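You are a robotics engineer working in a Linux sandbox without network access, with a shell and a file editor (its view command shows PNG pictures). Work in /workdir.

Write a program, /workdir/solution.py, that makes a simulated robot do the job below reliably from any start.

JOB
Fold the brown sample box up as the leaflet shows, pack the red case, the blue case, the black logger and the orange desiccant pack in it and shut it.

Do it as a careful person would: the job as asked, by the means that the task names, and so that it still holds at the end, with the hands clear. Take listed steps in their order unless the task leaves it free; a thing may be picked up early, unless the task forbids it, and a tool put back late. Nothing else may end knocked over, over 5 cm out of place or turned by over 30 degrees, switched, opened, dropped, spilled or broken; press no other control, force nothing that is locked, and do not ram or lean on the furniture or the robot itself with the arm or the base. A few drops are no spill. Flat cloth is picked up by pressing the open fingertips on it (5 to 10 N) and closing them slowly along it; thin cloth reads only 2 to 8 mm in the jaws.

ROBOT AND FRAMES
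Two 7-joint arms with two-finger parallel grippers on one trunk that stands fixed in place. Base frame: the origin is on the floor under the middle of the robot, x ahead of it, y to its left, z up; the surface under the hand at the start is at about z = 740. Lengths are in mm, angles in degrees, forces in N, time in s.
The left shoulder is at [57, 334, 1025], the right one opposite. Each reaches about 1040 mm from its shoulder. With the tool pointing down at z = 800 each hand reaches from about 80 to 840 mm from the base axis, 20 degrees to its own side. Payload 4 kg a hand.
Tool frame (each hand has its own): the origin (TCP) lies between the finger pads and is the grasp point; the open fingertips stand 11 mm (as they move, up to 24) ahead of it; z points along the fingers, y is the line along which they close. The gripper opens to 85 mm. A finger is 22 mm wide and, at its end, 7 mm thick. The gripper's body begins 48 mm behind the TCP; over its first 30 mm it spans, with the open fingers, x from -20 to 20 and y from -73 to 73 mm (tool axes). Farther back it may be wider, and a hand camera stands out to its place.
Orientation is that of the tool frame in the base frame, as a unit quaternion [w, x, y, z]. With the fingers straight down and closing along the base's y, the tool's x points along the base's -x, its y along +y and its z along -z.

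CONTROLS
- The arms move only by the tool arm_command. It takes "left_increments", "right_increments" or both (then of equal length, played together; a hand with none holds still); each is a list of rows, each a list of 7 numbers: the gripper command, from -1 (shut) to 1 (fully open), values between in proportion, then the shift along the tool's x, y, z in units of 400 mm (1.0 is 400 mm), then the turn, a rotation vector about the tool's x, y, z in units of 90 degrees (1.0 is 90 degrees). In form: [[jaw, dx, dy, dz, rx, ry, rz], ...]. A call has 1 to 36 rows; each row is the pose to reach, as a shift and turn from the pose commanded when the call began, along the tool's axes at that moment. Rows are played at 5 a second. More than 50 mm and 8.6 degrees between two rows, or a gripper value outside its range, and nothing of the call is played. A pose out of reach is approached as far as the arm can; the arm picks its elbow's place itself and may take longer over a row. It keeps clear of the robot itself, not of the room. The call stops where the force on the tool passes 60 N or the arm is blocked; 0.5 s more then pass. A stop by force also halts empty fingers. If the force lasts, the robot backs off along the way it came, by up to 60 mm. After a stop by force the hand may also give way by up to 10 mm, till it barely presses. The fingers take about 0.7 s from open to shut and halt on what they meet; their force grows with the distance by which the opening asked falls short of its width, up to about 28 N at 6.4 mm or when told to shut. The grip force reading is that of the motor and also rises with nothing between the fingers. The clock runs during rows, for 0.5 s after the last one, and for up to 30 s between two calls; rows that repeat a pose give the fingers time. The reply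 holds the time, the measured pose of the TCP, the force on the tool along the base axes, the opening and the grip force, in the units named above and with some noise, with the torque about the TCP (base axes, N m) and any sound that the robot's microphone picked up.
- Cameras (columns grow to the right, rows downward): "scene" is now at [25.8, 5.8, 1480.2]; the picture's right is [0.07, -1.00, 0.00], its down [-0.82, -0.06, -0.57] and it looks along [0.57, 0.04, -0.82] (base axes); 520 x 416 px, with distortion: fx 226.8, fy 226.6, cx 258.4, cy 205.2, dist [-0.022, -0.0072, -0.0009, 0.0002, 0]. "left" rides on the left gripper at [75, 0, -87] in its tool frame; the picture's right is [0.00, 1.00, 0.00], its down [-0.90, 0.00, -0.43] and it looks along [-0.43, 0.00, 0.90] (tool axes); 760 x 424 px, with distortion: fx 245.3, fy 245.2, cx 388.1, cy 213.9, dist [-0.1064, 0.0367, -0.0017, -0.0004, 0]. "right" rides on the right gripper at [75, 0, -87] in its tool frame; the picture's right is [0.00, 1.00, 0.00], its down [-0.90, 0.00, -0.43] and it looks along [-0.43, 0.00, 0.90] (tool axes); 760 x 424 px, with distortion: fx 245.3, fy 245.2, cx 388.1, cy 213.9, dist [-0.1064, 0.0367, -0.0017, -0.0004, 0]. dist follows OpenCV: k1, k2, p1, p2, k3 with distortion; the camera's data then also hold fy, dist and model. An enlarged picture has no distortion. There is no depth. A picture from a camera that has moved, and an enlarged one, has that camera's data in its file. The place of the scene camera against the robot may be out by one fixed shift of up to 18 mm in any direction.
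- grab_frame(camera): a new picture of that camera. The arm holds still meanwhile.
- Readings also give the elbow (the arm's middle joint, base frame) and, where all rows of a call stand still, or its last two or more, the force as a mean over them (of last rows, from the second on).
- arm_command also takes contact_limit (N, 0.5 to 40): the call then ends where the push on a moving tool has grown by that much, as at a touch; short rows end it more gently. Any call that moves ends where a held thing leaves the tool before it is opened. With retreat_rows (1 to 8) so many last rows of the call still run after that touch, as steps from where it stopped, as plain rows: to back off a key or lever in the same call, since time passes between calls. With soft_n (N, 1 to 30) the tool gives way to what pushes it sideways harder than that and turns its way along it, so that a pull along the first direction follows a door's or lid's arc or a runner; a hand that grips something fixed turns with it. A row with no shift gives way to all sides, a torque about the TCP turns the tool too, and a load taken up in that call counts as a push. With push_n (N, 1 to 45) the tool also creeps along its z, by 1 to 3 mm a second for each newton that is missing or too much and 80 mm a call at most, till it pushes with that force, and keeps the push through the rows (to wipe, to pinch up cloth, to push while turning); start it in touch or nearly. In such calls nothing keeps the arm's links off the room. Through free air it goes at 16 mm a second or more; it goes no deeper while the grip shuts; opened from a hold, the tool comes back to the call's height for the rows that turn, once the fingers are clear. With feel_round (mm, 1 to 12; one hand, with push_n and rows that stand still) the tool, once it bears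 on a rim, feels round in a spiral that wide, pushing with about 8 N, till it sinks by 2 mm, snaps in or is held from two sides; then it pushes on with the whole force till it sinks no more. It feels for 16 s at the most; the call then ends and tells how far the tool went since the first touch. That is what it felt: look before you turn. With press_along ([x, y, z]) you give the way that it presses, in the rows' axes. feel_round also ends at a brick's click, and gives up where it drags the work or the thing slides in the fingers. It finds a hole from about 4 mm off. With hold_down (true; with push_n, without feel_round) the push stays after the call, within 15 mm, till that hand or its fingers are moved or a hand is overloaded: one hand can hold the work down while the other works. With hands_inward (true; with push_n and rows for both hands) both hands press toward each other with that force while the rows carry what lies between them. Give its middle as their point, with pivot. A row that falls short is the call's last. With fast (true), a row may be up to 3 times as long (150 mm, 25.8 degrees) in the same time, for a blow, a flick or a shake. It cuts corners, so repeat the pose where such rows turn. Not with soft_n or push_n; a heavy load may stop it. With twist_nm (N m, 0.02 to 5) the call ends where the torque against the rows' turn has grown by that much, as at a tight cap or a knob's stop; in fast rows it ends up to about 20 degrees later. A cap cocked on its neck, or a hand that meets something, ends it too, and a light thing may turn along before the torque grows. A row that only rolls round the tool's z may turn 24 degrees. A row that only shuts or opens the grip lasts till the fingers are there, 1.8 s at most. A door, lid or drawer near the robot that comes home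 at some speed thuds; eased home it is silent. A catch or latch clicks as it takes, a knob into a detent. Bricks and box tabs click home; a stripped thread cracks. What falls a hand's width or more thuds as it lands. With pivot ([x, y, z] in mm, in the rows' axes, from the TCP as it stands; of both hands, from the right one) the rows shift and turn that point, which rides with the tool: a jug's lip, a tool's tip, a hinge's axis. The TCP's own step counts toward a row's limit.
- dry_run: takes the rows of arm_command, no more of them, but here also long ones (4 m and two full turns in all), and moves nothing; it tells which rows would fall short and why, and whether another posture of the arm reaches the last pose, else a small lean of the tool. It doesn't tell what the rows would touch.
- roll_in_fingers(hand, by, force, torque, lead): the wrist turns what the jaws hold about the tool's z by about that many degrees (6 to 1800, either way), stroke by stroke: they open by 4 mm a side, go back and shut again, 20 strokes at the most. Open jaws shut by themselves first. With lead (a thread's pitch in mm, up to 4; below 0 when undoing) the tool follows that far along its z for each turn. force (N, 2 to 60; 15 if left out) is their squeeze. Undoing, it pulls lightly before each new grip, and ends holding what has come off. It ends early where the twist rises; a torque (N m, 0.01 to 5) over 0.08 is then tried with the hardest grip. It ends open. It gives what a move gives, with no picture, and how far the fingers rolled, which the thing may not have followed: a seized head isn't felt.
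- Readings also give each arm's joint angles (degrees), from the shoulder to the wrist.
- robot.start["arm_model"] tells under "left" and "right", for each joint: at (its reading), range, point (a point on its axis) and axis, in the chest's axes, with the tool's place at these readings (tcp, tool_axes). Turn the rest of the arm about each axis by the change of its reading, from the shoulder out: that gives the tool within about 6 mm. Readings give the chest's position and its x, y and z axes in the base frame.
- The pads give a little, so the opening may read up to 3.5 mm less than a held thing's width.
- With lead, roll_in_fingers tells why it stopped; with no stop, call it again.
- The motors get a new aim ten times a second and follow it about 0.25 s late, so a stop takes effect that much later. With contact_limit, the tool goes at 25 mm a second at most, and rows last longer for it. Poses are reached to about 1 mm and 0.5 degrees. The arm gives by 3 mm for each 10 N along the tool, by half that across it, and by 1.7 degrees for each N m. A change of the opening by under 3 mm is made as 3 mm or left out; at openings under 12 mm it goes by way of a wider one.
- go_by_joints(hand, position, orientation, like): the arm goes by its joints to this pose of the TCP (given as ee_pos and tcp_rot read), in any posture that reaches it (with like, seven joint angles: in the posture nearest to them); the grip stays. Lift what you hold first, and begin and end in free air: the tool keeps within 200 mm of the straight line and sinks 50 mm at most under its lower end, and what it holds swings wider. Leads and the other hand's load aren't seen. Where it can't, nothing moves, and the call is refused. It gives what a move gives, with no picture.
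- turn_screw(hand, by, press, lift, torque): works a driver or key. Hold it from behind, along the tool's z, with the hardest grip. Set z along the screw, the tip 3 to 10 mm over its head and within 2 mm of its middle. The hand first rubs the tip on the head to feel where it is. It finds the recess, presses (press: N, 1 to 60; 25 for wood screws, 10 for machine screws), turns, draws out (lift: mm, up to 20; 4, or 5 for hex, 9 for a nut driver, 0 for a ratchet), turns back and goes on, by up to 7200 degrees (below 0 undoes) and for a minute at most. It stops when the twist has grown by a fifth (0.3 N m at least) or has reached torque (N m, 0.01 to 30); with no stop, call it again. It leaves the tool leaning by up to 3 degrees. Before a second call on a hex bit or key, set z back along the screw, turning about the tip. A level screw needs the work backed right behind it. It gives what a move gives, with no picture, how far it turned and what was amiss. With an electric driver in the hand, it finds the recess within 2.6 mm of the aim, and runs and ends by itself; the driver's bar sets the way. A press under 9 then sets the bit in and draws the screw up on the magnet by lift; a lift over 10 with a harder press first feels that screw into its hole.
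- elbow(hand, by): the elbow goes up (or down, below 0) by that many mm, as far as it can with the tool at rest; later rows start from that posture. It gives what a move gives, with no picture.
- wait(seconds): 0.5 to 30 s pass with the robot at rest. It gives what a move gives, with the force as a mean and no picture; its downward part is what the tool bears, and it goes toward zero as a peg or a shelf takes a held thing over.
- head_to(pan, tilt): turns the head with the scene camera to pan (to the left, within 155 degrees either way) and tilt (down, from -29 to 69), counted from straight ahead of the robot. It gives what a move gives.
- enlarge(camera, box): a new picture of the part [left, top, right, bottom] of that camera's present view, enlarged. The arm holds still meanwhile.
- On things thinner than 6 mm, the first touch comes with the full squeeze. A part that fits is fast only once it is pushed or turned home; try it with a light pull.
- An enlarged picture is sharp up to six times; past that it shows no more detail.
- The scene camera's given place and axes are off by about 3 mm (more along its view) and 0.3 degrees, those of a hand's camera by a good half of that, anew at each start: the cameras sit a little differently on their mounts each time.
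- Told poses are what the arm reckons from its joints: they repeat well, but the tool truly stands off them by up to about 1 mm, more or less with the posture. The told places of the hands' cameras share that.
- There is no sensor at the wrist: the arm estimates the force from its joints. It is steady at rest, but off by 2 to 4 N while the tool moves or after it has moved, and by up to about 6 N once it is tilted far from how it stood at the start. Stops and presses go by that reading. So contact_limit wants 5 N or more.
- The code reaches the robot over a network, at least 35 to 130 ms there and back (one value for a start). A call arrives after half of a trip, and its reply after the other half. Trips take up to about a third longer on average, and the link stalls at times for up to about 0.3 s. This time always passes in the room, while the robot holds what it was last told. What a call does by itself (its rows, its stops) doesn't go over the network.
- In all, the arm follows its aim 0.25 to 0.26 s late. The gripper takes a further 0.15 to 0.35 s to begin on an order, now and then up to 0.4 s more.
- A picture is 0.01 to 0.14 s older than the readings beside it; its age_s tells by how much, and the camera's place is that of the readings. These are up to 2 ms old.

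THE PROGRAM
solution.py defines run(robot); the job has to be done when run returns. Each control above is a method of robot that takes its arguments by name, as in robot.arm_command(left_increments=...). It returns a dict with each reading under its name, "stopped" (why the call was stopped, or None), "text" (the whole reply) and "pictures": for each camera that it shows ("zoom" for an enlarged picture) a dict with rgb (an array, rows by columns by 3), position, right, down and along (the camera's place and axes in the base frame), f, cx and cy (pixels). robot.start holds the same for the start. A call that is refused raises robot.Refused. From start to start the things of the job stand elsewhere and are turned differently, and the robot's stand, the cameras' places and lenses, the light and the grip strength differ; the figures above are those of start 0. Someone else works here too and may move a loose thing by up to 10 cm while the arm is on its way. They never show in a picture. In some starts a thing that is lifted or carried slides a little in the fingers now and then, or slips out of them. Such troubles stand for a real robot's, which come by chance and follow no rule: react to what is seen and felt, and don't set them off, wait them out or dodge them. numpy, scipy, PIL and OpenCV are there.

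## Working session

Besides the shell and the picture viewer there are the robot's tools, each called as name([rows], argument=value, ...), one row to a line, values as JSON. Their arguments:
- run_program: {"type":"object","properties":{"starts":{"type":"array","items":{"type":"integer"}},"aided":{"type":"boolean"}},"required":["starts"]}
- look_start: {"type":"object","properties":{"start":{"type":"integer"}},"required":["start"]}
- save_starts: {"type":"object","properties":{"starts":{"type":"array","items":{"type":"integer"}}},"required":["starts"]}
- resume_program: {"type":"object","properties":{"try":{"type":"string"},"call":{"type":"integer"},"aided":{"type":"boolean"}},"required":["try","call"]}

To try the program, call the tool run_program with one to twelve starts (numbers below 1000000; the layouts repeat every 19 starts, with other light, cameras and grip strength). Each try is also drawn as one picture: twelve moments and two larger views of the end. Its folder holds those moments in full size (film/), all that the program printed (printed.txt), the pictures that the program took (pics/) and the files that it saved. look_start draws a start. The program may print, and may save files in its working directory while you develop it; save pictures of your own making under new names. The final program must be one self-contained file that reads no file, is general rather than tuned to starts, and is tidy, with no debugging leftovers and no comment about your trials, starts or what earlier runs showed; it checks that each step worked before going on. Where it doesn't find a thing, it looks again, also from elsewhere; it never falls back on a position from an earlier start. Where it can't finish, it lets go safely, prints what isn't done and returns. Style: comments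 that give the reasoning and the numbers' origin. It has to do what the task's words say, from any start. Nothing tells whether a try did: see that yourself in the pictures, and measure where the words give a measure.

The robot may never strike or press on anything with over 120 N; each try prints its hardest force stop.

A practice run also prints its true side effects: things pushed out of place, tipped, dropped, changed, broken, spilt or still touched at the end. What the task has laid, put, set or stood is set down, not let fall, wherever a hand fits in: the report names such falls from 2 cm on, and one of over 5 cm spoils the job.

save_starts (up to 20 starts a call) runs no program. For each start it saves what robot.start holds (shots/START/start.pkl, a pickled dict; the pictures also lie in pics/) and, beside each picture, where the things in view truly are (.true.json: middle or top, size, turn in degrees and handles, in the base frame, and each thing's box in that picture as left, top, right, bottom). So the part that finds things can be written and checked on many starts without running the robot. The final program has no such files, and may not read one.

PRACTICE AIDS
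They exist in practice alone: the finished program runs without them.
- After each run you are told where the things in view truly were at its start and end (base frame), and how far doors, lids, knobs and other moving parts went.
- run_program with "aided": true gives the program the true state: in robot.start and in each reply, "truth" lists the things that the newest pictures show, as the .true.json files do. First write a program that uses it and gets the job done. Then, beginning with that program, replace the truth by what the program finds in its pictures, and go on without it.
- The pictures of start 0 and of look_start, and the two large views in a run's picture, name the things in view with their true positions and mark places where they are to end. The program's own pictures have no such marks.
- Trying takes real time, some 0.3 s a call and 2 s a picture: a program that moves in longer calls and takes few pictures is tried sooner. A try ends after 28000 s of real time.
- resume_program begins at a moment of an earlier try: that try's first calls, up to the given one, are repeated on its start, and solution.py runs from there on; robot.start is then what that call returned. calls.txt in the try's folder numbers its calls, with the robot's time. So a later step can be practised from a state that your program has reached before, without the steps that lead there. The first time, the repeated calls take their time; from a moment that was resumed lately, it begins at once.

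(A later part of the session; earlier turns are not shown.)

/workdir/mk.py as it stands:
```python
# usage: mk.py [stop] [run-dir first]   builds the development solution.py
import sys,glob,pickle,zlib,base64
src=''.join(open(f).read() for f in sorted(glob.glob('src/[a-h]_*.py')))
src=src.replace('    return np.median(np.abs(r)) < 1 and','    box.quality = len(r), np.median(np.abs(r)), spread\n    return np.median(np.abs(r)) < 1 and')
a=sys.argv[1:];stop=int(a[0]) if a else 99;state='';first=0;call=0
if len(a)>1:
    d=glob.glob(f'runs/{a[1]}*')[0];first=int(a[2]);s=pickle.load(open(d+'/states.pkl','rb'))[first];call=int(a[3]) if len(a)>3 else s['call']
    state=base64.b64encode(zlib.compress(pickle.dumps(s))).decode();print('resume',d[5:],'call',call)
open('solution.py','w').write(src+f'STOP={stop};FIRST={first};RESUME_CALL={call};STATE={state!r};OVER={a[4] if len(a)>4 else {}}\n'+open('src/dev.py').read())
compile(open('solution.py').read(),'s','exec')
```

```bash
cd /workdir; cat src/g_pack.py src/dev.py
```

```text
class Packer(Folder):
    """Packing, with the left hand: the goods lie on its side."""

    # Middles of the patches of table in which a thing is looked for.
    PATCHES = [(x, y) for y in (160, -140, -440) for x in (430, 710)]

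    def __init__(self, robot):
        super().__init__(robot)
        self.seen = {}              # name: Thing, where each of the goods was last known to be
        self.slots = {}             # name: (u, v) of its place in the box
        self.carried = None         # (name, size between the jaws)

    def in_box_frame(self, name, points=(0, 0, 0)):
        """(u, v) of points given in a thing's own frame, whose x runs along its length."""
        return carry(inv(self.box.frame()) @ flat_frame(*self.seen[name][:3]), points)[..., :2]

    def floor_at(self, x, y):
        u, v, _ = carry(inv(self.box.frame()), (x, y, 0))
        if abs(u) < 92 and abs(v) < 82:
            return TABLE_Z + CARD
        return BOARD_Z if self.room_at(x, y) == 0 else TABLE_Z

    def locate(self, name, near):
        """Searches the table, from `near` outward: with the scene camera, then with the left hand's."""
        patches = [near] + sorted(self.PATCHES, key=lambda p: norm(np.subtract(p, near)))
        self.arms.rise('left', 150)
        self.go('left', frame(CLEAR['left'], lean(0, 0, 180)))
        for middle in patches:
            found = find_thing(self.zoom([(*middle, BOARD_Z)], 215), name, middle, 205, self.floor_at(*middle))
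            if found:
                return found
        for middle in patches[:5]:
            self.hover(*middle, 90, 310)        # over the leaflet, which is 270 mm high
            search = self.view('left'), name, middle, 205, self.floor_at(*middle)
            found = find_thing(*search) or find_fallen(*search)
            if found:
                return found
        raise Failed(f'the {name} is not to be seen')

    def sight(self, name):
        """Finds a thing afresh, with the left hand's camera right over it."""
        for _ in range(5):
            x, y, yaw, width, _ = self.seen[name]
            self.hover(x, y, yaw, jaws=width + 14)
            search = self.view('left'), name, (x, y), 130, self.floor_at(x, y)
            near = find_thing(*search) or find_fallen(*search)
            self.seen[name] = near or self.locate(name, (x, y))
            if near and np.hypot(near.x - x, near.y - y) < 25:
                return
        raise Failed(f'the {name} cannot be made out')

    def spin_for(self, x, y, yaw, camera=60):
        """The spin that closes the jaws across `yaw`, with the camera about so many degrees left of
        the arm's line: there it is clear of the leaflet, and joint 7 is clear of its ends."""
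        dx, dy = (x, y) - SHOULDER['left'][:2]
        middle = min(215, 180 + camera + np.degrees(np.arctan2(dy, dx)))
        return middle + wrap(yaw - middle, 180)

    def corner(self, pose):
        """Where the left hand turns on its way to a pose, so as to pass in front of the leaflet."""
        right, left = sorted((self.arms.aim['left'], pose), key=lambda m: m[1, 3])
        x, y, z = left[:3, 3]
        return frame((min(x, right[0, 3]) if y > right[1, 3] + 70 else x, y, max(z, right[2, 3])), left[:3, :3])

    def hover(self, x, y, yaw, height=150, jaws=None):
        """The left hand goes over a place, or as near to it as it reaches at that height."""
        away = np.array([x, y]) - SHOULDER['left'][:2]
        limit = np.sqrt(695 ** 2 - (height + 25) ** 2)
        x, y = SHOULDER['left'][:2] + away * np.clip(norm(away), 260, limit) / norm(away)
        pose = frame((x, y, TABLE_Z + height), lean(0, 0, self.spin_for(x, y, yaw)))
        self.arms.rise('left', height)
        self.go('left', raised(self.corner(pose), height), jaws)
        self.go('left', pose)

    def take(self, name, axes, size):
        """Grips a thing across its side of this size, with the fingertips 3 mm over the board."""
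        x, y = self.seen[name][:2]
        jaws = min(85, size + (10 if self.floor_at(x, y) == TABLE_Z + CARD else 14))
        z = max(self.floor_at(x, y) + 3, TABLE_Z + 7) + 11 * abs(axes[2, 0])
        pose = frame((x, y, z), axes) @ frame((0, 0, -tip_ahead(size)))
        above = frame((0, 0, self.seen[name].height + 11)) @ pose
        self.go('left', above, jaws, 85)
        if self.arms.move('left', pose, 4, contact_limit=8):
            self.arms.move('left', above)
            raise Failed(f'the fingers landed on something by the {name}')
        # 12 mm short gives the full squeeze; shut on nothing, the tips would swing down on the board.
        self.arms.grip('left', size - 12)
        if abs(self.arms.opening('left') - size + 1) > 5:
            self.arms.grip('left', jaws)
            raise Failed(f'the jaws missed the {name}')
        self.carried = name, size

    def follow(self, name):
        """A thing that the left hand has moved is next looked for under that hand."""
        x, y = self.arms.pose('left')[:2, 3]
        self.seen[name] = self.seen[name]._replace(x=x, y=y)

    def bear(self, path):
        """Carries what the left hand holds along a path; stops at once if it slips out."""
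        name, size = self.carried
        for pose in path:
            rows = self.arms.rows('left', swing('left', self.arms.aim['left'], pose), 25)
            stopped = self.arms.play({'left': rows})
            self.follow(name)
            if 'left the tool' in str(stopped) or self.arms.opening('left') < size - 7:
                self.carried = None
                raise Failed(f'the {name} slipped out of the fingers')
            if stopped:
                raise Failed(f'the hand with the {name} was stopped: {stopped}')

    def lower(self, depth):
        """Goes down until the carried thing meets something; tells the fingertips' height then."""
        self.arms.move('left', frame((0, 0, -depth)) @ self.arms.aim['left'], 2, contact_limit=5)
        return carry(self.arms.pose('left'), (0, 0, tip_ahead(self.carried[1])))[2]

    def release(self):
        self.arms.grip('left', min(85, self.carried[1] + 8))
        self.carried = None
        self.arms.rise('left', 90)

    def bring_near(self, name, excess):
        """A thing out of the upright hand's reach is first moved along the table with a leaning one."""
        x, y, yaw, width, _ = self.seen[name]
        away = np.array([x, y]) - SHOULDER['left'][:2]
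        # The wrist can lean only about the jaws' line, so they take the sides that face across the arm.
        ways = [np.array([cos(a), sin(a)]) for a in (yaw, yaw + 90)]
        k = int(abs(ways[1] @ away) > abs(ways[0] @ away))
        way = -ways[k] * excess * norm(away) / (ways[k] @ away)
        tilt = np.clip(np.degrees(np.arcsin(min(1, norm(way) / WRIST))), 12, 35)
        axes = lean(*way / norm(way) * tilt, self.spin_for(x, y, yaw + 90 * k, camera=0))
        self.take(name, axes, GOODS[name][0] if k else width)
        lifted = frame((0, 0, 14)) @ self.arms.aim['left']
        self.bear([lifted, frame((*way, 0)) @ lifted])
        self.lower(26)
        self.release()

    def drag(self, name, way):
        """Slides a thing by (u, v) under one fingertip, where the walls leave the jaws no room."""
        start = self.in_box_frame(name) + 4 * way / norm(way)
        self.go('left', self.tip((*start, 62), lean(0, 0, 270)), 0, 90)
        if self.arms.move('left', self.tip((*start, 8), lean(0, 0, 270)), 2, contact_limit=6):
            pressed = frame((0, 0, -4)) @ self.arms.aim['left']        # about 10 N
            self.arms.move('left', [pressed, frame(self.box.frame()[:3, :2] @ way) @ pressed], 3)
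            self.follow(name)
        self.arms.rise('left', 90)

    def put_in(self, name):
        thing, (u, v) = self.seen[name], self.slots[name]
        self.take(name, lean(0, 0, self.spin_for(*thing[:3])), thing.width)
        # Fingertips 68 mm up carry a thing just over the 52 mm walls.
        at, axes = (0, 0, tip_ahead(thing.width)), lean(0, 0, 180)
        self.bear([raised(self.arms.aim['left'], 68 + at[2])])
        self.look([])
        self.bear([self.corner(self.tip((u, v, 68), axes, at)), self.tip((u, v, 68), axes, at)])
        # If it has slid in the fingers, it may come down on its neighbour: try farther from that.
        for shift in (0, 4, 8):
            self.bear([raised(self.arms.aim['left'], 32 + at[2]), self.tip((u + np.sign(u) * shift, v, 32), axes, at)])
            if self.lower(34) < TABLE_Z + CARD + 15:
                return self.release()
        raise Failed(f'the {name} does not go down into its place')

    def corners(self, name):
        length, width = GOODS[name][0], self.seen[name].width
        return self.in_box_frame(name, [(*c, 0) for c in rect(-length / 2, length / 2, -width / 2, width / 2)])

    def is_inside(self, name):
        """Whether it lies in the box, clear of where the wings and the flap come down."""
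        u, v = self.corners(name).T
        return np.abs(u).max() < 80 and v.min() > -68 and v.max() < 62

    def is_packed(self, name):
        """Looks whether it lies in its own place, so that it leaves room for the others."""
        self.sight(name)
        off = np.abs(self.corners(name) - self.slots[name])
        return self.is_inside(name) and (off < (GOODS[name][0] / 2 + 6, 27)).all()

    def pack(self, name):
        """The next move that brings a thing toward its place, wherever it has come to lie."""
        middle, tray = self.in_box_frame(name), np.array([92, 82])
        fingers = self.in_box_frame(name, [(0, side * (self.seen[name].width / 2 + 12), 0) for side in (-1, 1)])
        reach = norm(self.seen[name][:2] - SHOULDER['left'][:2])
        outside = middle - middle.clip(-tray, tray)
        if not outside.any() and norm(self.slots[name] - middle) > 12:
            self.drag(name, self.slots[name] - middle)
        elif outside.any() and (np.abs(fingers) < tray + 20).all(1).any():
            self.drag(name, outside * 35 / norm(outside))
        elif outside.any() and not 255 < reach < 700:
            self.bring_near(name, reach - np.clip(reach, 290, 680))
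        else:
            self.put_in(name)

    def let_go(self):
        if self.carried:
            self.lower(80)
            self.release()
        super().let_go()

    def pack_all(self):
        near = self.PATCHES[0]
        for name in GOODS:
            self.seen[name] = self.locate(name, near)
            near = self.seen[name][:2]
        # Nearest first and back row first, so that none is carried over another.  But one that is
        # too near for the arm waits until there is room to move it out.
        order = sorted(GOODS, key=lambda n: (norm(self.seen[n][:2] - SHOULDER['left'][:2]) < 265, self.seen[n].x))
        for name in order:
            column = GOODS[name][3]
            self.slots[name] = np.array([column, ROWS[any(u == column for u, _ in self.slots.values())]])
        for name in order * 2:          # the second round finds any that a later one has pushed aside
            self.until(f'packing the {name}', lambda: self.is_packed(name), lambda: self.pack(name),
                       tries=9, will_do=lambda: self.is_inside(name))


def steps(job):
    """The job in the leaflet's order: each step's name, method and arguments."""
    return [
        ('find the blank', job.survey),
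        ('slide the blank into reach', job.slide, FIRST_WORK),
        ('fold the near side up', job.fold_side, -1),
        ('make room for the far side', job.slide, TRAY_WORK),
        ('fold the far side up', job.fold_side, 1),
        ('fold the far back ear in', job.fold_ear, 1, -1),
        ('fold the near back ear in', job.fold_ear, -1, -1),
        ('fold the far front ear in', job.fold_ear, 1, 1),
        ('fold the near front ear in', job.fold_ear, -1, 1),
        ('raise the front wall', job.raise_front),
        ('roll the inner wall in and lock it', job.lock_front),
        ('slide the tray into reach', job.slide, LID_WORK),
        ('raise the back wall', job.raise_back),
        ("fold the lid's flap", job.fold_flap),
        ("fold the lid's far wing", job.fold_wing, 1),
        ("fold the lid's near wing", job.fold_wing, -1),
        ('let the lid up', job.release_lid),
        ('pack the goods', job.pack_all),
        ('shut the lid', job.shut),
    ]




import sys,pickle,base64,zlib,time
np.set_printoptions(suppress=True,precision=1,linewidth=250)
LOG=open('log.txt','w');TR={};FRESH=set();NC=[RESUME_CALL];PICS=[];LOOKS=[];JOB=[None]
_print=print
def print(*a,**k):
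    _print(*a,**k)
    if not k: _print('PRINT',NC[0],*a,file=LOG,flush=True)
def log(*a): print(*a,file=LOG,flush=True)
NAMES={'lid flap':'flap','left lid wing':'far wing','right lid wing':'near wing','orange desiccant pack':'orange pack','':'box'}
def tname(n):
    n=n.replace('brown sample box','').strip()
    return NAMES.get(n,n.replace('left','far').replace('right','near'))
def ab(k): return ''.join(w[0] for w in k.split()) if ' ' in k else k
_call=Arms.call
def call(s,control,**k):
    NC[0]+=1
    r=_call(s,control,**k)
    if control in('grab_frame','enlarge'): PICS.append(NC[0])
    if control!='arm_command' and control!='wait': pass
    LAST.clear()
    for t in r.get('truth') or []:
        n=tname(t['name']);o=TR.get(n)
        if o and n in('leaflet','goods board',*GOODS) and (norm(np.subtract(o['centre'],t['centre']))>1.8 or abs(wrap(o['yaw']-t['yaw']))>1.5) and (JOB[0].carried or [0])[0]!=n: log('   MOVED',NC[0],n,o['centre'],o['yaw'],'->',t['centre'],t['yaw'],t['tilt'])
    for t in r.get('truth') or []: TR[tname(t['name'])]=t;FRESH.add(tname(t['name']));LAST.add(tname(t['name']))
    if control in('arm_command','go_by_joints'):
        extra=[l for l in r['text'].split('\n') if not l.startswith(('left_','right_','clock','chest','head pan','left joints','right joints','stops so far'))]
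        if extra: log('   !',NC[0],str(extra)[:260])
    return r
LAST=set();Arms.call=call
def where():
    f=sys._getframe(2);o=[]
    while f and len(o)<2:
        if f.f_code.co_name not in('move','<lambda>','grip','rise'): o.append(f'{f.f_code.co_name}:{f.f_lineno}')
        f=f.f_back
    return '<'.join(o)
_move=Arms.move
def move(s,hand,*a,**k):
    try: return _move(s,hand,*a,**k)
    finally:
        j=JOB[0];e=j.box.frame()[:3,:3].T@(s.pose(hand)[:3,3]-s.aim[hand][:3,3]);o=OTHER[hand]
        log(f"{NC[0]} {where()} {hand[0].upper()}{j.tip_now(hand)} e{e} F{j.force(hand)} w{s.opening(hand):.0f}/{s.opening(o):.0f}"+(f" hF{j.force(o).round()}" if j.holder and j.holder[0]==o else '')+' | '+' '.join(f"{ab(k)}={TR[k]['now']:.0f}" for k in sorted(LAST) if abs(TR[k].get('now',0))>1.5))
Arms.move=move
_play=Arms.play
def play(s,rows,**k):
    r=_play(s,rows,**k)
    if len(rows)>1: log(NC[0],'PLAY',*[f"{h[0].upper()}{s.pose(h)[:3,3]} e{(s.pose(h)-s.aim[h])[:3,3]} F{s.force(h)}" for h in rows],truepose() if 'box' in LAST else '')
    return r
Arms.play=play
def truepose():
    b=TR['box'];yaw=wrap(b['yaw']+180);p=np.array(b['centre'][:2])
    if b['tilt']>2: p=p+np.array([-sin(yaw),cos(yaw)])*81.5*(1-cos(b['tilt']))
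    return np.r_[p,yaw]
def report(j,tag):
    b=j.box;o=f"{NC[0]} {tag} at {np.array([b['x'],b['y'],wrap(b['yaw'])])}"
    if 'box' in FRESH: o+=f" ERR{np.array([b['x'],b['y'],wrap(b['yaw'])])-truepose()}"
    q=getattr(b,'quality',None)
    if q:o+=f" n{q[0]} r{q[1]:.2f}"
    for k in list(PANELS)[1:]:
        t=TR[k]['now'] if k in FRESH else None
        if abs(b[k])>2 or (t and abs(t)>2): o+=f" {ab(k)}={b[k]:.0f}"+('' if t is None else f"/{t:.0f}"+('*' if abs(t-b[k])>6 else ''))
    log(o)
_look=Bench.look
def look(s,*a,**k):
    FRESH.clear();n=len(PICS);before=dict(s.box.values);t0=time.process_time();w=where()
    try: _look(s,*a,**k)
    finally:
        report(s,f'LOOK {w} {time.process_time()-t0:.1f}s')
        LOOKS.append(dict(call=NC[0],where=w,args=a,expected=k,pics=list(range(n,len(PICS))),before=before,after=dict(s.box.values),lid_down=s.box.lid_down,truth={k:TR[k] for k in FRESH},cams={k:(dict(c.values),c.green) for k,c in s.cameras.items()}))
        pickle.dump(LOOKS,open('looks.pkl','wb'))
Bench.look=look
def logged(f):
    def g(view,name,*a):
        r=f(view,name,*a);t=TR.get(name) if name in LAST else None
        log(f"{NC[0]} FIND {f.__name__[5:]} {name} {np.array(r) if r else None}"+(f" true {t['centre']} {t['yaw']} tilt {t['tilt']}" if t else ''));return r
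    return g
find_thing,find_fallen=logged(find_thing),logged(find_fallen)
def state(j):
    d={k:v for k,v in j.__dict__.items() if k not in('arms','box','cameras','overview','seen')}
    if j.room is not None: d['room']=np.uint8(j.room.clip(0,40).round())
    return dict(d=d,box=dict(j.box.values),lid_down=j.box.lid_down,cams={k:(dict(c.values),c.green) for k,c in j.cameras.items()},aim=dict(j.arms.aim),jaws=dict(j.arms.jaws),
      ov=j.overview and {k:getattr(j.overview,k) for k in('focal','centre','told','shape')},call=NC[0])
def run(robot):
    j=JOB[0]=Packer(robot);S={}
    if STATE:
        s=pickle.loads(zlib.decompress(base64.b64decode(STATE)));j.__dict__.update(s['d']);j.room=np.float32(j.room);j.box.values.update(s['box']);j.box.lid_down=s['lid_down']
        for k,(v,g) in s['cams'].items(): j.cameras[k].values.update(v);j.cameras[k].green=g
        j.arms.aim,j.arms.jaws=s['aim'],s['jaws'];j.overview=View.__new__(View);j.overview.__dict__.update(s['ov']);j.overview.camera=j.cameras['scene']
    if STATE and s['call']!=RESUME_CALL:
        j.arms.aim={h:j.arms.pose(h) for h in HANDS};j.arms.jaws={h:j.arms.opening(h) for h in HANDS};j.holder=None;j.box.values.update(OVER);j.recover(list(OVER))
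    try:
        for i,(name,step,*args) in enumerate(steps(j)):
            if i<FIRST or (STOP==50 and i not in(0,1,17)): continue
            S[i]=state(j);pickle.dump(S,open('states.pkl','wb'))
            if i>=STOP: break
            log('=====',i,name,'call',NC[0],'t',j.arms.state.get('clock'));ok=attempt(j,name,step,*args);report(j,'DONE')
            if not ok: raise Failed('gave up')
            if i==0: log('edge',j.table_edge,'places',*[np.array(j.best_place(w)) for w in(FIRST_WORK,TRAY_WORK,LID_WORK)]);cv2.imwrite('room.png',np.uint8(j.room.clip(0,60)*4))
        print('finished',NC[0])
    except Failed as e:
        log('FAILED',e);print('FAILED',i,name,e,NC[0])
```

```bash
cd /workdir; python3 mk.py 17 057_start205 16
```

```text
resume 057_start205 call 355
```

resume_program(try="057_start205", call=355, aided=true)

```text
start 205: the program ran to its end; ended at 666 s after 10 calls; force stops 0; side effects: none; picture: runs/062_start205/film.png
truly, at the start (base frame, mm): brown sample box middle [358.0, -205.0, 741.0], turned 172.0 degrees; red case middle [588.0, 73.0, 755.0], turned 97.0 degrees; brown sample box inside top [358.0, -206.0, 743.0], turned 172.0 degrees; blue case middle [516.0, 68.0, 755.0], turned 90.0 degrees; black logger middle [445.0, 63.0, 754.0], turned 96.0 degrees; orange desiccant pack middle [373.0, 59.0, 755.0], turned 92.0 degrees; manifold y valve middle [532.0, 329.0, 785.0], turned 90.0 degrees; goods board middle [480.0, 66.0, 743.0], turned 94.0 degrees; manifold y valve middle [632.0, 329.0, 785.0], turned 90.0 degrees; leaflet middle [656.0, -283.0, 873.0], turned -104.0 degrees; manifold y valve middle [532.0, 401.0, 785.0], turned 90.0 degrees; brown sample box left side middle [473.0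, -221.0, 741.0], turned to 0.0 degrees (shut 90.0, open 0.0); brown sample box left front ear middle [487.0, -114.0, 741.0], turned to -0.0 degrees (shut 90.0, open 0.0); valve board middle [585.0, 365.0, 751.0], turned -90.0 degrees; manifold y valve middle [632.0, 401.0, 785.0], turned 90.0 degrees; brown sample box left back ear middle [458.0, -325.0, 741.0], turned to 0.0 degrees (shut 90.0, open 0.0)
truly, at the end (base frame, mm): brown sample box middle [344.0, -160.0, 741.0], turned -180.0 degrees; red case middle [588.0, 73.0, 755.0], turned 97.0 degrees; brown sample box inside top [344.0, -161.0, 743.0], turned -180.0 degrees; blue case middle [516.0, 68.0, 755.0], turned 90.0 degrees; black logger middle [445.0, 64.0, 754.0], turned 96.0 degrees; orange desiccant pack middle [373.0, 60.0, 755.0], turned 92.0 degrees; brown sample box lid flap middle [346.0, -409.0, 872.0], turned to 57.2 degrees (shut 90.0, open 0.0); brown sample box wall top middle [343.0, -81.0, 789.0], turned to 92.7 degrees (shut 90.0, open 0.0); brown sample box front wall middle [343.0, -78.0, 766.0], turned to 89.4 degrees (shut 90.0, open 0.0); brown sample box inner wall middle [343.0, -85.0, 766.0], turned to 86.4 degrees (shut 90.0, open 0.0); goods board middle [480.0, 66.0, 743.0], turned 94.0 degrees; brown sample box lid middle [345.0, -345.0, 810.0], turned to -0.1 degrees (shut 90.0, open 0.0); brown sample box right front ear middle [281.0, -82.0, 766.0], turned to 89.6 degrees (shut 90.0, open 0.0); brown sample box right lid wing middle [259.0, -338.0, 827.0], turned to 94.0 degrees (shut 90.0, open 0.0); brown sample box left lid wing middle [430.0, -337.0, 827.0], turned to 96.5 degrees (shut 90.0, open 0.0); brown sample box left side middle [435.0, -159.0, 766.0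], turned to 89.5 degrees (shut 90.0, open 0.0)
truly, parts that move: brown sample box left side turns from 90 (shut) to 0 (open) degrees: 0 at the start, 0 to 147.8 on the way, 89.5 at the end; brown sample box left front ear turns from 90 (shut) to 0 (open) degrees: -0 at the start, -32.4 to 147.3 on the way, 89.6 at the end; brown sample box left back ear turns from 90 (shut) to 0 (open) degrees: 0 at the start, -32.3 to 146.1 on the way, 85.9 at the end; brown sample box front wall turns from 90 (shut) to 0 (open) degrees: -0 at the start, -0.2 to 90.6 on the way, 89.4 at the end; brown sample box wall top turns from 90 (shut) to 0 (open) degrees: -0 at the start, -3.2 to 94.4 on the way, 92.7 at the end; brown sample box lid flap turns from 90 (shut) to 0 (open) degrees: 0 at the start, -2 to 99.5 on the way, 57.2 at the end; brown sample box lid turns from 90 (shut) to 0 (open) degrees: 0 at the start, -0.4 to 12.3 on the way, -0.1 at the end; brown sample box left lid wing turns from 90 (shut) to 0 (open) degrees: 0 at the start, 0 to 162.2 on the way, 96.5 at the end
finished 365
```

```bash
cd /workdir; ls runs | tail -3; cat runs/062_start205/log.txt | cut -c1-240
```

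```text
060_start198
061_start194
062_start205
===== 16 let the lid up call 355 t 650.4
356 go:784<park:797 R[-126.1 -239.8  112.8] e[-1.5 -0.6  0.4] F[-2.   3.8 -0.2] w0/0 hF[ 5. -1. 25.] | bw=32 fbe=86 fs=90 fw=96 flap=57 nbe=84 ns=90 nw=94 wt=93
357 go:790<park:797 R[  -0.7 -380.2  190.2] e[-0.8 -0.2  0.2] F[-0.7  4.   0.3] w0/0 hF[ 5. -2. 25.] | bw=32 fbe=86 fs=90 fw=96 flap=57 nbe=84 ns=90 nw=94 wt=93
358 release_lid:1308<attempt:1614 L[   0.  -145.7  121.5] e[ 0.1 -0.2  0.6] F[ 0.1 -0.  -1.7] w0/0 | bw=32 fbe=86 fs=90 fw=96 iw=86 nbe=84 ns=90 nw=94 wt=93
359 go:790<level_tray:1300 L[ -0.3 -19.6  99.6] e[-0.2  0.5 -0.5] F[ 0.2 -0.  -0.5] w0/0 | bw=32 fbe=86 ffe=90 fs=90 fw=89 iw=86 nbe=84 nfe=90 ns=90 wt=93
360 level_tray:1301<release_lid:1309 L[ 0.4 70.3 99.8] e[ 0.5  0.3 -0.3] F[ 0.4 -1.2 -0.9] w0/0 | fbe=86 ffe=90 fs=90 flap=57 fw=89 iw=86 nbe=85 nfe=90 ns=90 wt=93
361 go:784<park:797 L[  0.2  70.5 107.4] e[0.3 0.4 0. ] F[ 0.   0.5 -1.9] w0/0 | fbe=86 ffe=90 fs=90 flap=57 fw=89 iw=86 nbe=85 nfe=90 ns=90 wt=93
362 go:790<park:797 L[ -0.1 229.7 190.1] e[-0.1 -0.3  0.1] F[ 0.8 -1.5 -1.8] w0/0 | ffe=90 fw=96 flap=57 fw=89 iw=86 nfe=90 nw=94 wt=93
365 LOOK release_lid:1311<attempt:1614 0.7s at [ 343.8 -160.6    0.4] ERR[-0.2 -0.6  0.4] n281 r0.40 fw=90/89 wt=92/93 iw=88/86 bw=33 flap=57/57 ns=92 nfe=86/90 nbe=84 nw=92/94 fs=91 ffe=85/90 fbe=90 fw=98/96
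365 DONE at [ 343.8 -160.6    0.4] ERR[-0.2 -0.6  0.4] n281 r0.40 fw=90/89 wt=92/93 iw=88/86 bw=33 flap=57/57 ns=92 nfe=86/90 nbe=84 nw=92/94 fs=91 ffe=85/90 fbe=90 fw=98/96
PRINT 365 finished 365
```

```bash
cd /workdir; python3 mk.py 13 057_start208 12
```

```text
resume 057_start208 call 236
```

resume_program(try="057_start208", call=236, aided=true)

```text
start 208: the program ran to its end; ended at 532 s after 57 calls; force stops 0; side effects: box lid is still touched; picture: runs/063_start208/film.png
truly, at the start (base frame, mm): brown sample box middle [479.0, -130.0, 741.0], turned 176.0 degrees; red case middle [416.0, 157.0, 755.0], turned -92.0 degrees; brown sample box inside top [479.0, -132.0, 743.0], turned 176.0 degrees; blue case middle [487.0, 151.0, 755.0], turned -99.0 degrees; black logger middle [559.0, 144.0, 754.0], turned -93.0 degrees; orange desiccant pack middle [631.0, 138.0, 755.0], turned -97.0 degrees; brown sample box back wall middle [471.0, -236.0, 741.0], turned to -0.0 degrees (shut 90.0, open 0.0); brown sample box left back ear middle [586.0, -244.0, 741.0], turned to 0.0 degrees (shut 90.0, open 0.0); brown sample box lid middle [463.0, -336.0, 741.0], turned to 0.0 degrees (shut 90.0, open 0.0); brown sample box left side middle [594.0, -139.0, 741.0], turned to 0.0 degrees (shut 90.0, open 0.0); brown sample box right back ear middle [356.0, -226.0, 741.0], turned to 0.0 degrees (shut 90.0, open 0.0); brown sample box left lid wing middle [568.0, -347.0, 741.0], turned to 0.0 degrees (shut 90.0, open 0.0); goods board middle [523.0, 148.0, 743.0], turned -95.0 degrees; manifold y valve middle [582.0, 429.0, 785.0], turned 90.0 degrees; brown sample box right side middle [363.0, -121.0, 741.0], turned to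 0.0 degrees (shut 90.0, open 0.0); brown sample box right lid wing middle [358.0, -331.0, 741.0], turned to 0.0 degrees (shut 90.0, open 0.0)
truly, at the end (base frame, mm): brown sample box middle [439.0, -139.0, 785.0], turned 180.0 degrees; red case middle [416.0, 157.0, 755.0], turned -92.0 degrees; brown sample box inside top [439.0, -141.0, 786.0], turned 180.0 degrees; blue case middle [487.0, 151.0, 755.0], turned -99.0 degrees; black logger middle [559.0, 144.0, 754.0], turned -93.0 degrees; orange desiccant pack middle [631.0, 138.0, 755.0], turned -97.0 degrees; brown sample box lid middle [438.0, -332.0, 741.0], turned to 0.0 degrees (shut 90.0, open 0.0); brown sample box lid flap middle [438.0, -425.0, 752.0], turned to 32.4 degrees (shut 90.0, open 0.0); brown sample box back wall middle [439.0, -232.0, 741.0], turned to 32.4 degrees (shut 90.0, open 0.0); brown sample box left lid wing middle [544.0, -336.0, 742.0], turned to 0.2 degrees (shut 90.0, open 0.0); brown sample box right lid wing middle [333.0, -335.0, 742.0], turned to 0.2 degrees (shut 90.0, open 0.0); brown sample box left back ear middle [504.0, -220.0, 763.0], turned to 86.2 degrees (shut 90.0, open 0.0); brown sample box right back ear middle [374.0, -220.0, 762.0], turned to 84.6 degrees (shut 90.0, open 0.0); brown sample box left side middle [531.0, -152.0, 806.0], turned to 89.6 degrees (shut 90.0, open 0.0); brown sample box right side middle [347.0, -151.0, 806.0], turned to 89.6 degrees (shut 90.0, open 0.0); brown sample box wall top middle [439.0, -98.0, 868.0], turned to 92.6 degrees (shut 90.0, open 0.0)
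truly, parts that move: brown sample box back wall turns from 90 (shut) to 0 (open) degrees: -0 at the start, -1.2 to 81.4 on the way, 32.4 at the end; brown sample box left back ear turns from 90 (shut) to 0 (open) degrees: 0 at the start, -27.9 to 147.2 on the way, 86.2 at the end; brown sample box lid turns from 90 (shut) to 0 (open) degrees: 0 at the start, -0.2 to 11.7 on the way, 0 at the end; brown sample box left side turns from 90 (shut) to 0 (open) degrees: 0 at the start, 0 to 146.6 on the way, 89.6 at the end; brown sample box right back ear turns from 90 (shut) to 0 (open) degrees: 0 at the start, -53.2 to 143.8 on the way, 84.6 at the end; brown sample box left lid wing turns from 90 (shut) to 0 (open) degrees: 0 at the start, 0 to 0.2 on the way, 0.2 at the end; brown sample box right side turns from 90 (shut) to 0 (open) degrees: 0 at the start, 0 to 153.1 on the way, 89.6 at the end; brown sample box right lid wing turns from 90 (shut) to 0 (open) degrees: 0 at the start, 0 to 0.2 on the way, 0.2 at the end
finished 293
```

```bash
cd /workdir; cat runs/063_start208/log.txt | cut -c1-200 | grep -n -E "take|LOOK|PRINT|crack" | tail -22; python3 mk.py
```

```text
6:242 LOOK hold:828<pull_back_up:1223 0.3s at [ 438.2 -126.6   -0.4] ERR[-0.8  0.4  0.6] n259 r0.31 fw=89 wt=92/93 iw=88 ns=91/90 nfe=86 nbe=84/85 fs=91/90 ffe=86 fbe=90/87
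11:248 LOOK hold:832<pull_back_up:1223 0.3s at [ 439.5 -129.    -0.4] ERR[-1.5 -0.   0.6] n228 r0.30 fw=89 wt=92 iw=88/86 ns=91/90 nfe=86 nbe=84/85 fs=91/90 ffe=86 fbe=89/87
15:252 go:790<crack:990 R[   0.9 -319.1   14.6] e[0.9 0.3 0.2] F[-1.2  0.7  0. ] w22/0 hF[ 3.  2. 27.] | fbe=87 fs=90 iw=86 nbe=85 ns=90
16:253 crack:992<pull_back_up:1226 R[   0.2 -319.8    3.8] e[ 0.2 -1.2  3.1] F[-1.8  0.7  6.4] w22/0 hF[ 3.  2. 27.] | fbe=87 fs=90 iw=86 nbe=85 ns=90
17:254 crack:996<pull_back_up:1226 R[   1.2 -311.3    4.1] e[ 1.1 -2.8  2.3] F[-0.5 -3.6  3. ] w22/0 hF[ 3.  2. 27.] | fbe=87 fs=90 iw=86 nbe=85 ns=90
18:255 crack:996<pull_back_up:1226 R[   1.2 -310.3    4.1] e[ 1.1 -7.6  1.9] F[ -1.8 -10.2   2.7] w24/0 hF[ 3.  2. 27.] | fbe=87 fs=90 iw=86 nbe=85 ns=90
19:256 crack:996<pull_back_up:1226 R[   0.9 -309.9    4.3] e[ 0.8 -9.7  1.6] F[ -1.2 -14.    0. ] w24/0 hF[ 2.  3. 27.] | fbe=87 fs=90 iw=86 nbe=85 ns=90
20:257 crack:1006<pull_back_up:1226 R[   1.3 -298.    31.1] e[  1.1 -10.5   5.2] F[ -3.6 -15.5   7.3] w24/0 hF[ 2.  4. 27.] | fbe=87 fs=90 flap=44 iw=86 nbe=85 ns=90
21:259 crack:1011<pull_back_up:1226 R[   0.1 -325.4   44.2] e[ 0.1 -0.   0.6] F[-0.8  2.1 -0.9] w22/0 hF[ 2.  4. 28.] | fbe=87 fs=90 flap=22 iw=86 nbe=85 ns=90
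22:262 LOOK measure:1088<pull_back_up:1227 0.5s at [ 439.1 -128.5   -0.3] ERR[-0.9 -0.5  0.7] n276 r0.36 fw=89 wt=92 iw=88/86 flap=21/22 ns=91/90 nfe=86 nbe=84/85 fs=91/90 ffe=86 fbe=90/87
23:263 take:962<pull_back_up:1230 R[   0.2 -323.7   15.1] e[0.2 0.4 0.7] F[-1.   0.6 -1. ] w32/0 hF[ 2.  4. 27.] | fbe=87 fs=90 flap=22 iw=86 nbe=85 ns=90
24:264 take:963<pull_back_up:1230 R[   0.7 -295.5   20.1] e[ 0.6 -2.4  0.5] F[-0.4 -4.2 -0.6] w32/0 hF[ 2.  4. 28.] | fbe=87 fs=90 flap=35 iw=86 nbe=85 ns=90
25:265 take:964<pull_back_up:1230 R[   1.2 -293.8   19.6] e[ 1.  -1.7  1.7] F[-0.7 -3.   2.1] w3/0 hF[ 2.  3. 27.] | fbe=87 fs=90 flap=59 iw=86 nbe=85 ns=90
30:271 LOOK hold:828<pull_back_up:1232 0.2s at [ 437.8 -126.7   -0. ] ERR[-1.2  0.3 -0. ] n280 r0.29 fw=89/89 wt=92/93 iw=88/86 flap=58/59 ns=90/90 nfe=86/90 nbe=84 fs=90/90 ffe=86/90 fbe=90/87
34:276 LOOK hold:832<pull_back_up:1232 0.3s at [ 437.8 -127.    -0. ] ERR[-1.2  0.  -0. ] n223 r0.33 fw=89/89 wt=92/93 iw=88/86 flap=57/59 ns=90/90 nfe=86/90 nbe=84 fs=91/90 ffe=87/90 fbe=90/87
39:283 LOOK hold:828<pull_back_up:1244 0.3s at [ 437.6 -125.2    0. ] ERR[-1.4  0.4  0. ] n249 r0.26 fw=90 wt=92/93 iw=88 bw=33/32 flap=57/59 ns=91/90 nfe=85 nbe=84/85 fs=91/90 ffe=86 fbe=89/86
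43:288 LOOK hold:832<pull_back_up:1244 0.3s at [ 437.3 -125.4    0.1] ERR[-1.7  1.2  0.1] n225 r0.24 fw=90 wt=92/93 iw=88 bw=33/32 flap=57/59 ns=91/90 nfe=85 nbe=84/85 fs=91/90 ffe=85 fbe=89/86
46:293 LOOK pull_back_up:1247<until:1065 0.6s at [ 437.7 -126.3    0.1] ERR[-1.3  0.4  0.1] n281 r0.28 fw=90 wt=92/93 iw=88 bw=32/32 flap=32/32 ns=92/90 nfe=85 nbe=84/85 fs=91/90 ffe=85 fbe=89/86
48:PRINT 293 finished 293
```

run_program(starts=[214,215,218,219,220,221,223,224,226,217,225,227], aided=true)

```text
start 214: the program ran to its end; ended at 1106 s after 641 calls; force stops 0; side effects: none; picture: runs/064_start214/film.png
truly, at the start (base frame, mm): brown sample box middle [533.0, -80.0, 741.0], turned 157.0 degrees; red case middle [508.0, 195.0, 755.0], turned -79.0 degrees; brown sample box inside top [532.0, -81.0, 743.0], turned 157.0 degrees; blue case middle [579.0, 205.0, 755.0], turned -86.0 degrees; black logger middle [650.0, 215.0, 754.0], turned -80.0 degrees; orange desiccant pack middle [721.0, 226.0, 755.0], turned -84.0 degrees; brown sample box back wall middle [491.0, -177.0, 741.0], turned to -0.0 degrees (shut 90.0, open 0.0); brown sample box left back ear middle [598.0, -222.0, 741.0], turned to 0.0 degrees (shut 90.0, open 0.0); brown sample box lid middle [452.0, -270.0, 741.0], turned to -0.0 degrees (shut 90.0, open 0.0); brown sample box left side middle [639.0, -125.0, 741.0], turned to 0.0 degrees (shut 90.0, open 0.0); brown sample box right back ear middle [385.0, -131.0, 741.0], turned to 0.0 degrees (shut 90.0, open 0.0); brown sample box left lid wing middle [547.0, -314.0, 741.0], turned to 0.0 degrees (shut 90.0, open 0.0); brown sample box right side middle [426.0, -34.0, 741.0], turned to 0.0 degrees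 (shut 90.0, open 0.0); brown sample box right lid wing middle [353.0, -231.0, 741.0], turned to 0.0 degrees (shut 90.0, open 0.0); brown sample box front wall middle [574.0, 17.0, 741.0], turned to -0.0 degrees (shut 90.0, open 0.0); brown sample box left front ear middle [681.0, -26.0, 741.0], turned to -0.0 degrees (shut 90.0, open 0.0)
truly, at the end (base frame, mm): brown sample box middle [480.0, -94.0, 741.0], turned 179.0 degrees; brown sample box wall top middle [481.0, -15.0, 789.0], turned to 92.1 degrees (shut 90.0, open 0.0); brown sample box back wall middle [478.0, -177.0, 766.0], turned to 87.4 degrees (shut 90.0, open 0.0); brown sample box front wall middle [482.0, -12.0, 766.0], turned to 89.4 degrees (shut 90.0, open 0.0); goods board middle [614.0, 210.0, 743.0], turned -82.0 degrees; brown sample box lid flap middle [481.0, -24.0, 770.0], turned to 87.1 degrees (shut 90.0, open 0.0); brown sample box inner wall middle [481.0, -19.0, 766.0], turned to 87.0 degrees (shut 90.0, open 0.0); brown sample box right back ear middle [413.0, -171.0, 766.0], turned to 89.4 degrees (shut 90.0, open 0.0); brown sample box right front ear middle [419.0, -14.0, 766.0], turned to 89.6 degrees (shut 90.0, open 0.0); brown sample box lid middle [480.0, -101.0, 790.0], turned to 92.4 degrees (shut 90.0, open 0.0); brown sample box left lid wing middle [565.0, -100.0, 771.0], turned to 94.7 degrees (shut 90.0, open 0.0); brown sample box right lid wing middle [394.0, -96.0, 771.0], turned to 94.8 degrees (shut 90.0, open 0.0); brown sample box left side middle [571.0, -96.0, 766.0], turned to 89.5 degrees (shut 90.0, open 0.0); brown sample box right side middle [388.0, -92.0, 766.0], turned to 89.5 degrees (shut 90.0, open 0.0); manifold y valve middle [682.0, 479.0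, 785.0], turned 90.0 degrees; leaflet middle [845.0, -112.0, 873.0], turned -80.0 degrees
truly, parts that move: brown sample box back wall turns from 90 (shut) to 0 (open) degrees: -0 at the start, -2.4 to 90.5 on the way, 87.4 at the end; brown sample box left back ear turns from 90 (shut) to 0 (open) degrees: 0 at the start, -27.9 to 145.9 on the way, 89.4 at the end; brown sample box lid turns from 90 (shut) to 0 (open) degrees: -0 at the start, -0.7 to 92.4 on the way, 92.4 at the end; brown sample box left side turns from 90 (shut) to 0 (open) degrees: 0 at the start, 0 to 146.4 on the way, 89.5 at the end; brown sample box right back ear turns from 90 (shut) to 0 (open) degrees: 0 at the start, -61.4 to 141.9 on the way, 89.4 at the end; brown sample box left lid wing turns from 90 (shut) to 0 (open) degrees: 0 at the start, 0 to 160.5 on the way, 94.7 at the end; brown sample box right side turns from 90 (shut) to 0 (open) degrees: 0 at the start, 0 to 155.5 on the way, 89.5 at the end; brown sample box right lid wing turns from 90 (shut) to 0 (open) degrees: 0 at the start, 0 to 160.4 on the way, 94.8 at the end
Could not fold the lid's near wing: folding the near wing did not work.
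packing the red case: the red case slipped out of the fingers
packing the black logger: the black logger slipped out of the fingers
finished 641

start 215: the program ran to its end; ended at 949 s after 515 calls; force stops 0; side effects: none; picture: runs/064_start215/film.png
truly, at the start (base frame, mm): brown sample box middle [362.0, -241.0, 741.0], turned -164.0 degrees; red case middle [687.0, 35.0, 755.0], turned 85.0 degrees; brown sample box inside top [363.0, -243.0, 743.0], turned -164.0 degrees; blue case middle [616.0, 44.0, 755.0], turned 78.0 degrees; black logger middle [544.0, 54.0, 754.0], turned 84.0 degrees; orange desiccant pack middle [473.0, 63.0, 755.0], turned 80.0 degrees; leaflet middle [655.0, -294.0, 873.0], turned -89.0 degrees; brown sample box left back ear middle [503.0, -309.0, 741.0], turned to 0.0 degrees (shut 90.0, open 0.0); brown sample box left side middle [473.0, -208.0, 741.0], turned to 0.0 degrees (shut 90.0, open 0.0); brown sample box back wall middle [392.0, -342.0, 741.0], turned to -0.0 degrees (shut 90.0, open 0.0); brown sample box left lid wing middle [522.0, -412.0, 741.0], turned to 0.0 degrees (shut 90.0, open 0.0); brown sample box left front ear middle [443.0, -105.0, 741.0], turned to -0.0 degrees (shut 90.0, open 0.0); brown sample box lid middle [420.0, -439.0, 741.0], turned to 0.0 degrees (shut 90.0, open 0.0); brown sample box front wall middle [332.0, -139.0, 741.0], turned to -0.0 degrees (shut 90.0, open 0.0); brown sample box right back ear middle [281.0, -374.0, 741.0], turned to 0.0 degrees (shut 90.0, open 0.0); brown sample box wall top middle [325.0, -113.0, 741.0], turned to -0.0 degrees (shut 90.0, open 0.0)
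truly, at the end (base frame, mm): brown sample box middle [363.0, -167.0, 741.0], turned -180.0 degrees; brown sample box wall top middle [363.0, -89.0, 789.0], turned to 92.5 degrees (shut 90.0, open 0.0); brown sample box back wall middle [364.0, -250.0, 766.0], turned to 87.4 degrees (shut 90.0, open 0.0); brown sample box front wall middle [363.0, -85.0, 766.0], turned to 89.4 degrees (shut 90.0, open 0.0); brown sample box right back ear middle [299.0, -246.0, 766.0], turned to 89.4 degrees (shut 90.0, open 0.0); brown sample box inner wall middle [363.0, -92.0, 766.0], turned to 86.6 degrees (shut 90.0, open 0.0); brown sample box lid flap middle [363.0, -97.0, 767.0], turned to 86.1 degrees (shut 90.0, open 0.0); brown sample box right front ear middle [300.0, -89.0, 766.0], turned to 89.6 degrees (shut 90.0, open 0.0); brown sample box lid middle [363.0, -174.0, 788.0], turned to 93.5 degrees (shut 90.0, open 0.0); brown sample box left lid wing middle [449.0, -171.0, 770.0], turned to 94.4 degrees (shut 90.0, open 0.0); goods board middle [580.0, 49.0, 743.0], turned 82.0 degrees; brown sample box right lid wing middle [278.0, -172.0, 770.0], turned to 94.8 degrees (shut 90.0, open 0.0); brown sample box left side middle [455.0, -167.0, 766.0], turned to 89.5 degrees (shut 90.0, open 0.0); brown sample box right side middle [271.0, -168.0, 766.0], turned to 89.5 degrees (shut 90.0, open 0.0); leaflet middle [655.0, -294.0, 873.0], turned -89.0 degrees; manifold y valve middle [532.0, 329.0, 785.0], turned 90.0 degrees
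truly, parts that move: brown sample box left back ear turns from 90 (shut) to 0 (open) degrees: 0 at the start, -27.9 to 146.4 on the way, 89.4 at the end; brown sample box left side turns from 90 (shut) to 0 (open) degrees: 0 at the start, 0 to 146.7 on the way, 89.5 at the end; brown sample box back wall turns from 90 (shut) to 0 (open) degrees: -0 at the start, -1.3 to 90.5 on the way, 87.4 at the end; brown sample box left lid wing turns from 90 (shut) to 0 (open) degrees: 0 at the start, 0 to 159.8 on the way, 94.4 at the end; brown sample box left front ear turns from 90 (shut) to 0 (open) degrees: -0 at the start, -27.9 to 147 on the way, 89.6 at the end; brown sample box lid turns from 90 (shut) to 0 (open) degrees: 0 at the start, -0.6 to 93.5 on the way, 93.5 at the end; brown sample box front wall turns from 90 (shut) to 0 (open) degrees: -0 at the start, -0.2 to 90.6 on the way, 89.4 at the end; brown sample box right back ear turns from 90 (shut) to 0 (open) degrees: 0 at the start, -60.7 to 142.3 on the way, 89.4 at the end
packing the black logger: the black logger slipped out of the fingers
finished 515

start 218: the program ran to its end; ended at 993 s after 554 calls; force stops 0; side effects: none; picture: runs/064_start218/film.png
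truly, at the start (base frame, mm): brown sample box middle [458.0, -215.0, 741.0], turned 169.0 degrees; red case middle [601.0, 157.0, 755.0], turned -106.0 degrees; brown sample box inside top [458.0, -217.0, 743.0], turned 169.0 degrees; blue case middle [669.0, 133.0, 755.0], turned -113.0 degrees; black logger middle [737.0, 109.0, 754.0], turned -107.0 degrees; orange desiccant pack middle [805.0, 85.0, 755.0], turned -111.0 degrees; brown sample box left side middle [572.0, -237.0, 741.0], turned to 0.0 degrees (shut 90.0, open 0.0); brown sample box back wall middle [439.0, -319.0, 741.0], turned to -0.0 degrees (shut 90.0, open 0.0); brown sample box left back ear middle [552.0, -340.0, 741.0], turned to 0.0 degrees (shut 90.0, open 0.0); brown sample box front wall middle [478.0, -111.0, 741.0], turned to -0.0 degrees (shut 90.0, open 0.0); brown sample box left front ear middle [592.0, -131.0, 741.0], turned to -0.0 degrees (shut 90.0, open 0.0); brown sample box right side middle [345.0, -194.0, 741.0], turned to 0.0 degrees (shut 90.0, open 0.0); brown sample box wall top middle [483.0, -84.0, 741.0], turned to -0.0 degrees (shut 90.0, open 0.0); brown sample box right back ear middle [325.0, -297.0, 741.0], turned to 0.0 degrees (shut 90.0, open 0.0); brown sample box inner wall middle [488.0, -58.0, 741.0], turned to 0.0 degrees (shut 90.0, open 0.0); brown sample box lid middle [420.0, -418.0, 741.0], turned to 0.0 degrees (shut 90.0, open 0.0)
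truly, at the end (base frame, mm): brown sample box middle [414.0, -151.0, 741.0], turned 180.0 degrees; brown sample box wall top middle [415.0, -72.0, 789.0], turned to 92.4 degrees (shut 90.0, open 0.0); brown sample box back wall middle [414.0, -233.0, 766.0], turned to 87.4 degrees (shut 90.0, open 0.0); brown sample box front wall middle [415.0, -69.0, 766.0], turned to 89.4 degrees (shut 90.0, open 0.0); brown sample box inner wall middle [414.0, -76.0, 766.0], turned to 86.8 degrees (shut 90.0, open 0.0); brown sample box lid flap middle [414.0, -80.0, 768.0], turned to 86.5 degrees (shut 90.0, open 0.0); brown sample box right front ear middle [352.0, -72.0, 766.0], turned to 89.6 degrees (shut 90.0, open 0.0); brown sample box lid middle [414.0, -158.0, 789.0], turned to 93.1 degrees (shut 90.0, open 0.0); brown sample box left lid wing middle [500.0, -155.0, 770.0], turned to 93.2 degrees (shut 90.0, open 0.0); brown sample box right lid wing middle [328.0, -154.0, 770.0], turned to 93.6 degrees (shut 90.0, open 0.0); brown sample box left side middle [506.0, -151.0, 766.0], turned to 89.5 degrees (shut 90.0, open 0.0); brown sample box right side middle [323.0, -150.0, 766.0], turned to 89.5 degrees (shut 90.0, open 0.0); goods board middle [703.0, 121.0, 743.0], turned -109.0 degrees; manifold y valve middle [632.0, 379.0, 785.0], turned 90.0 degrees; leaflet middle [779.0, -219.0, 873.0], turned -82.0 degrees; manifold y valve middle [632.0, 451.0, 785.0], turned 90.0 degrees
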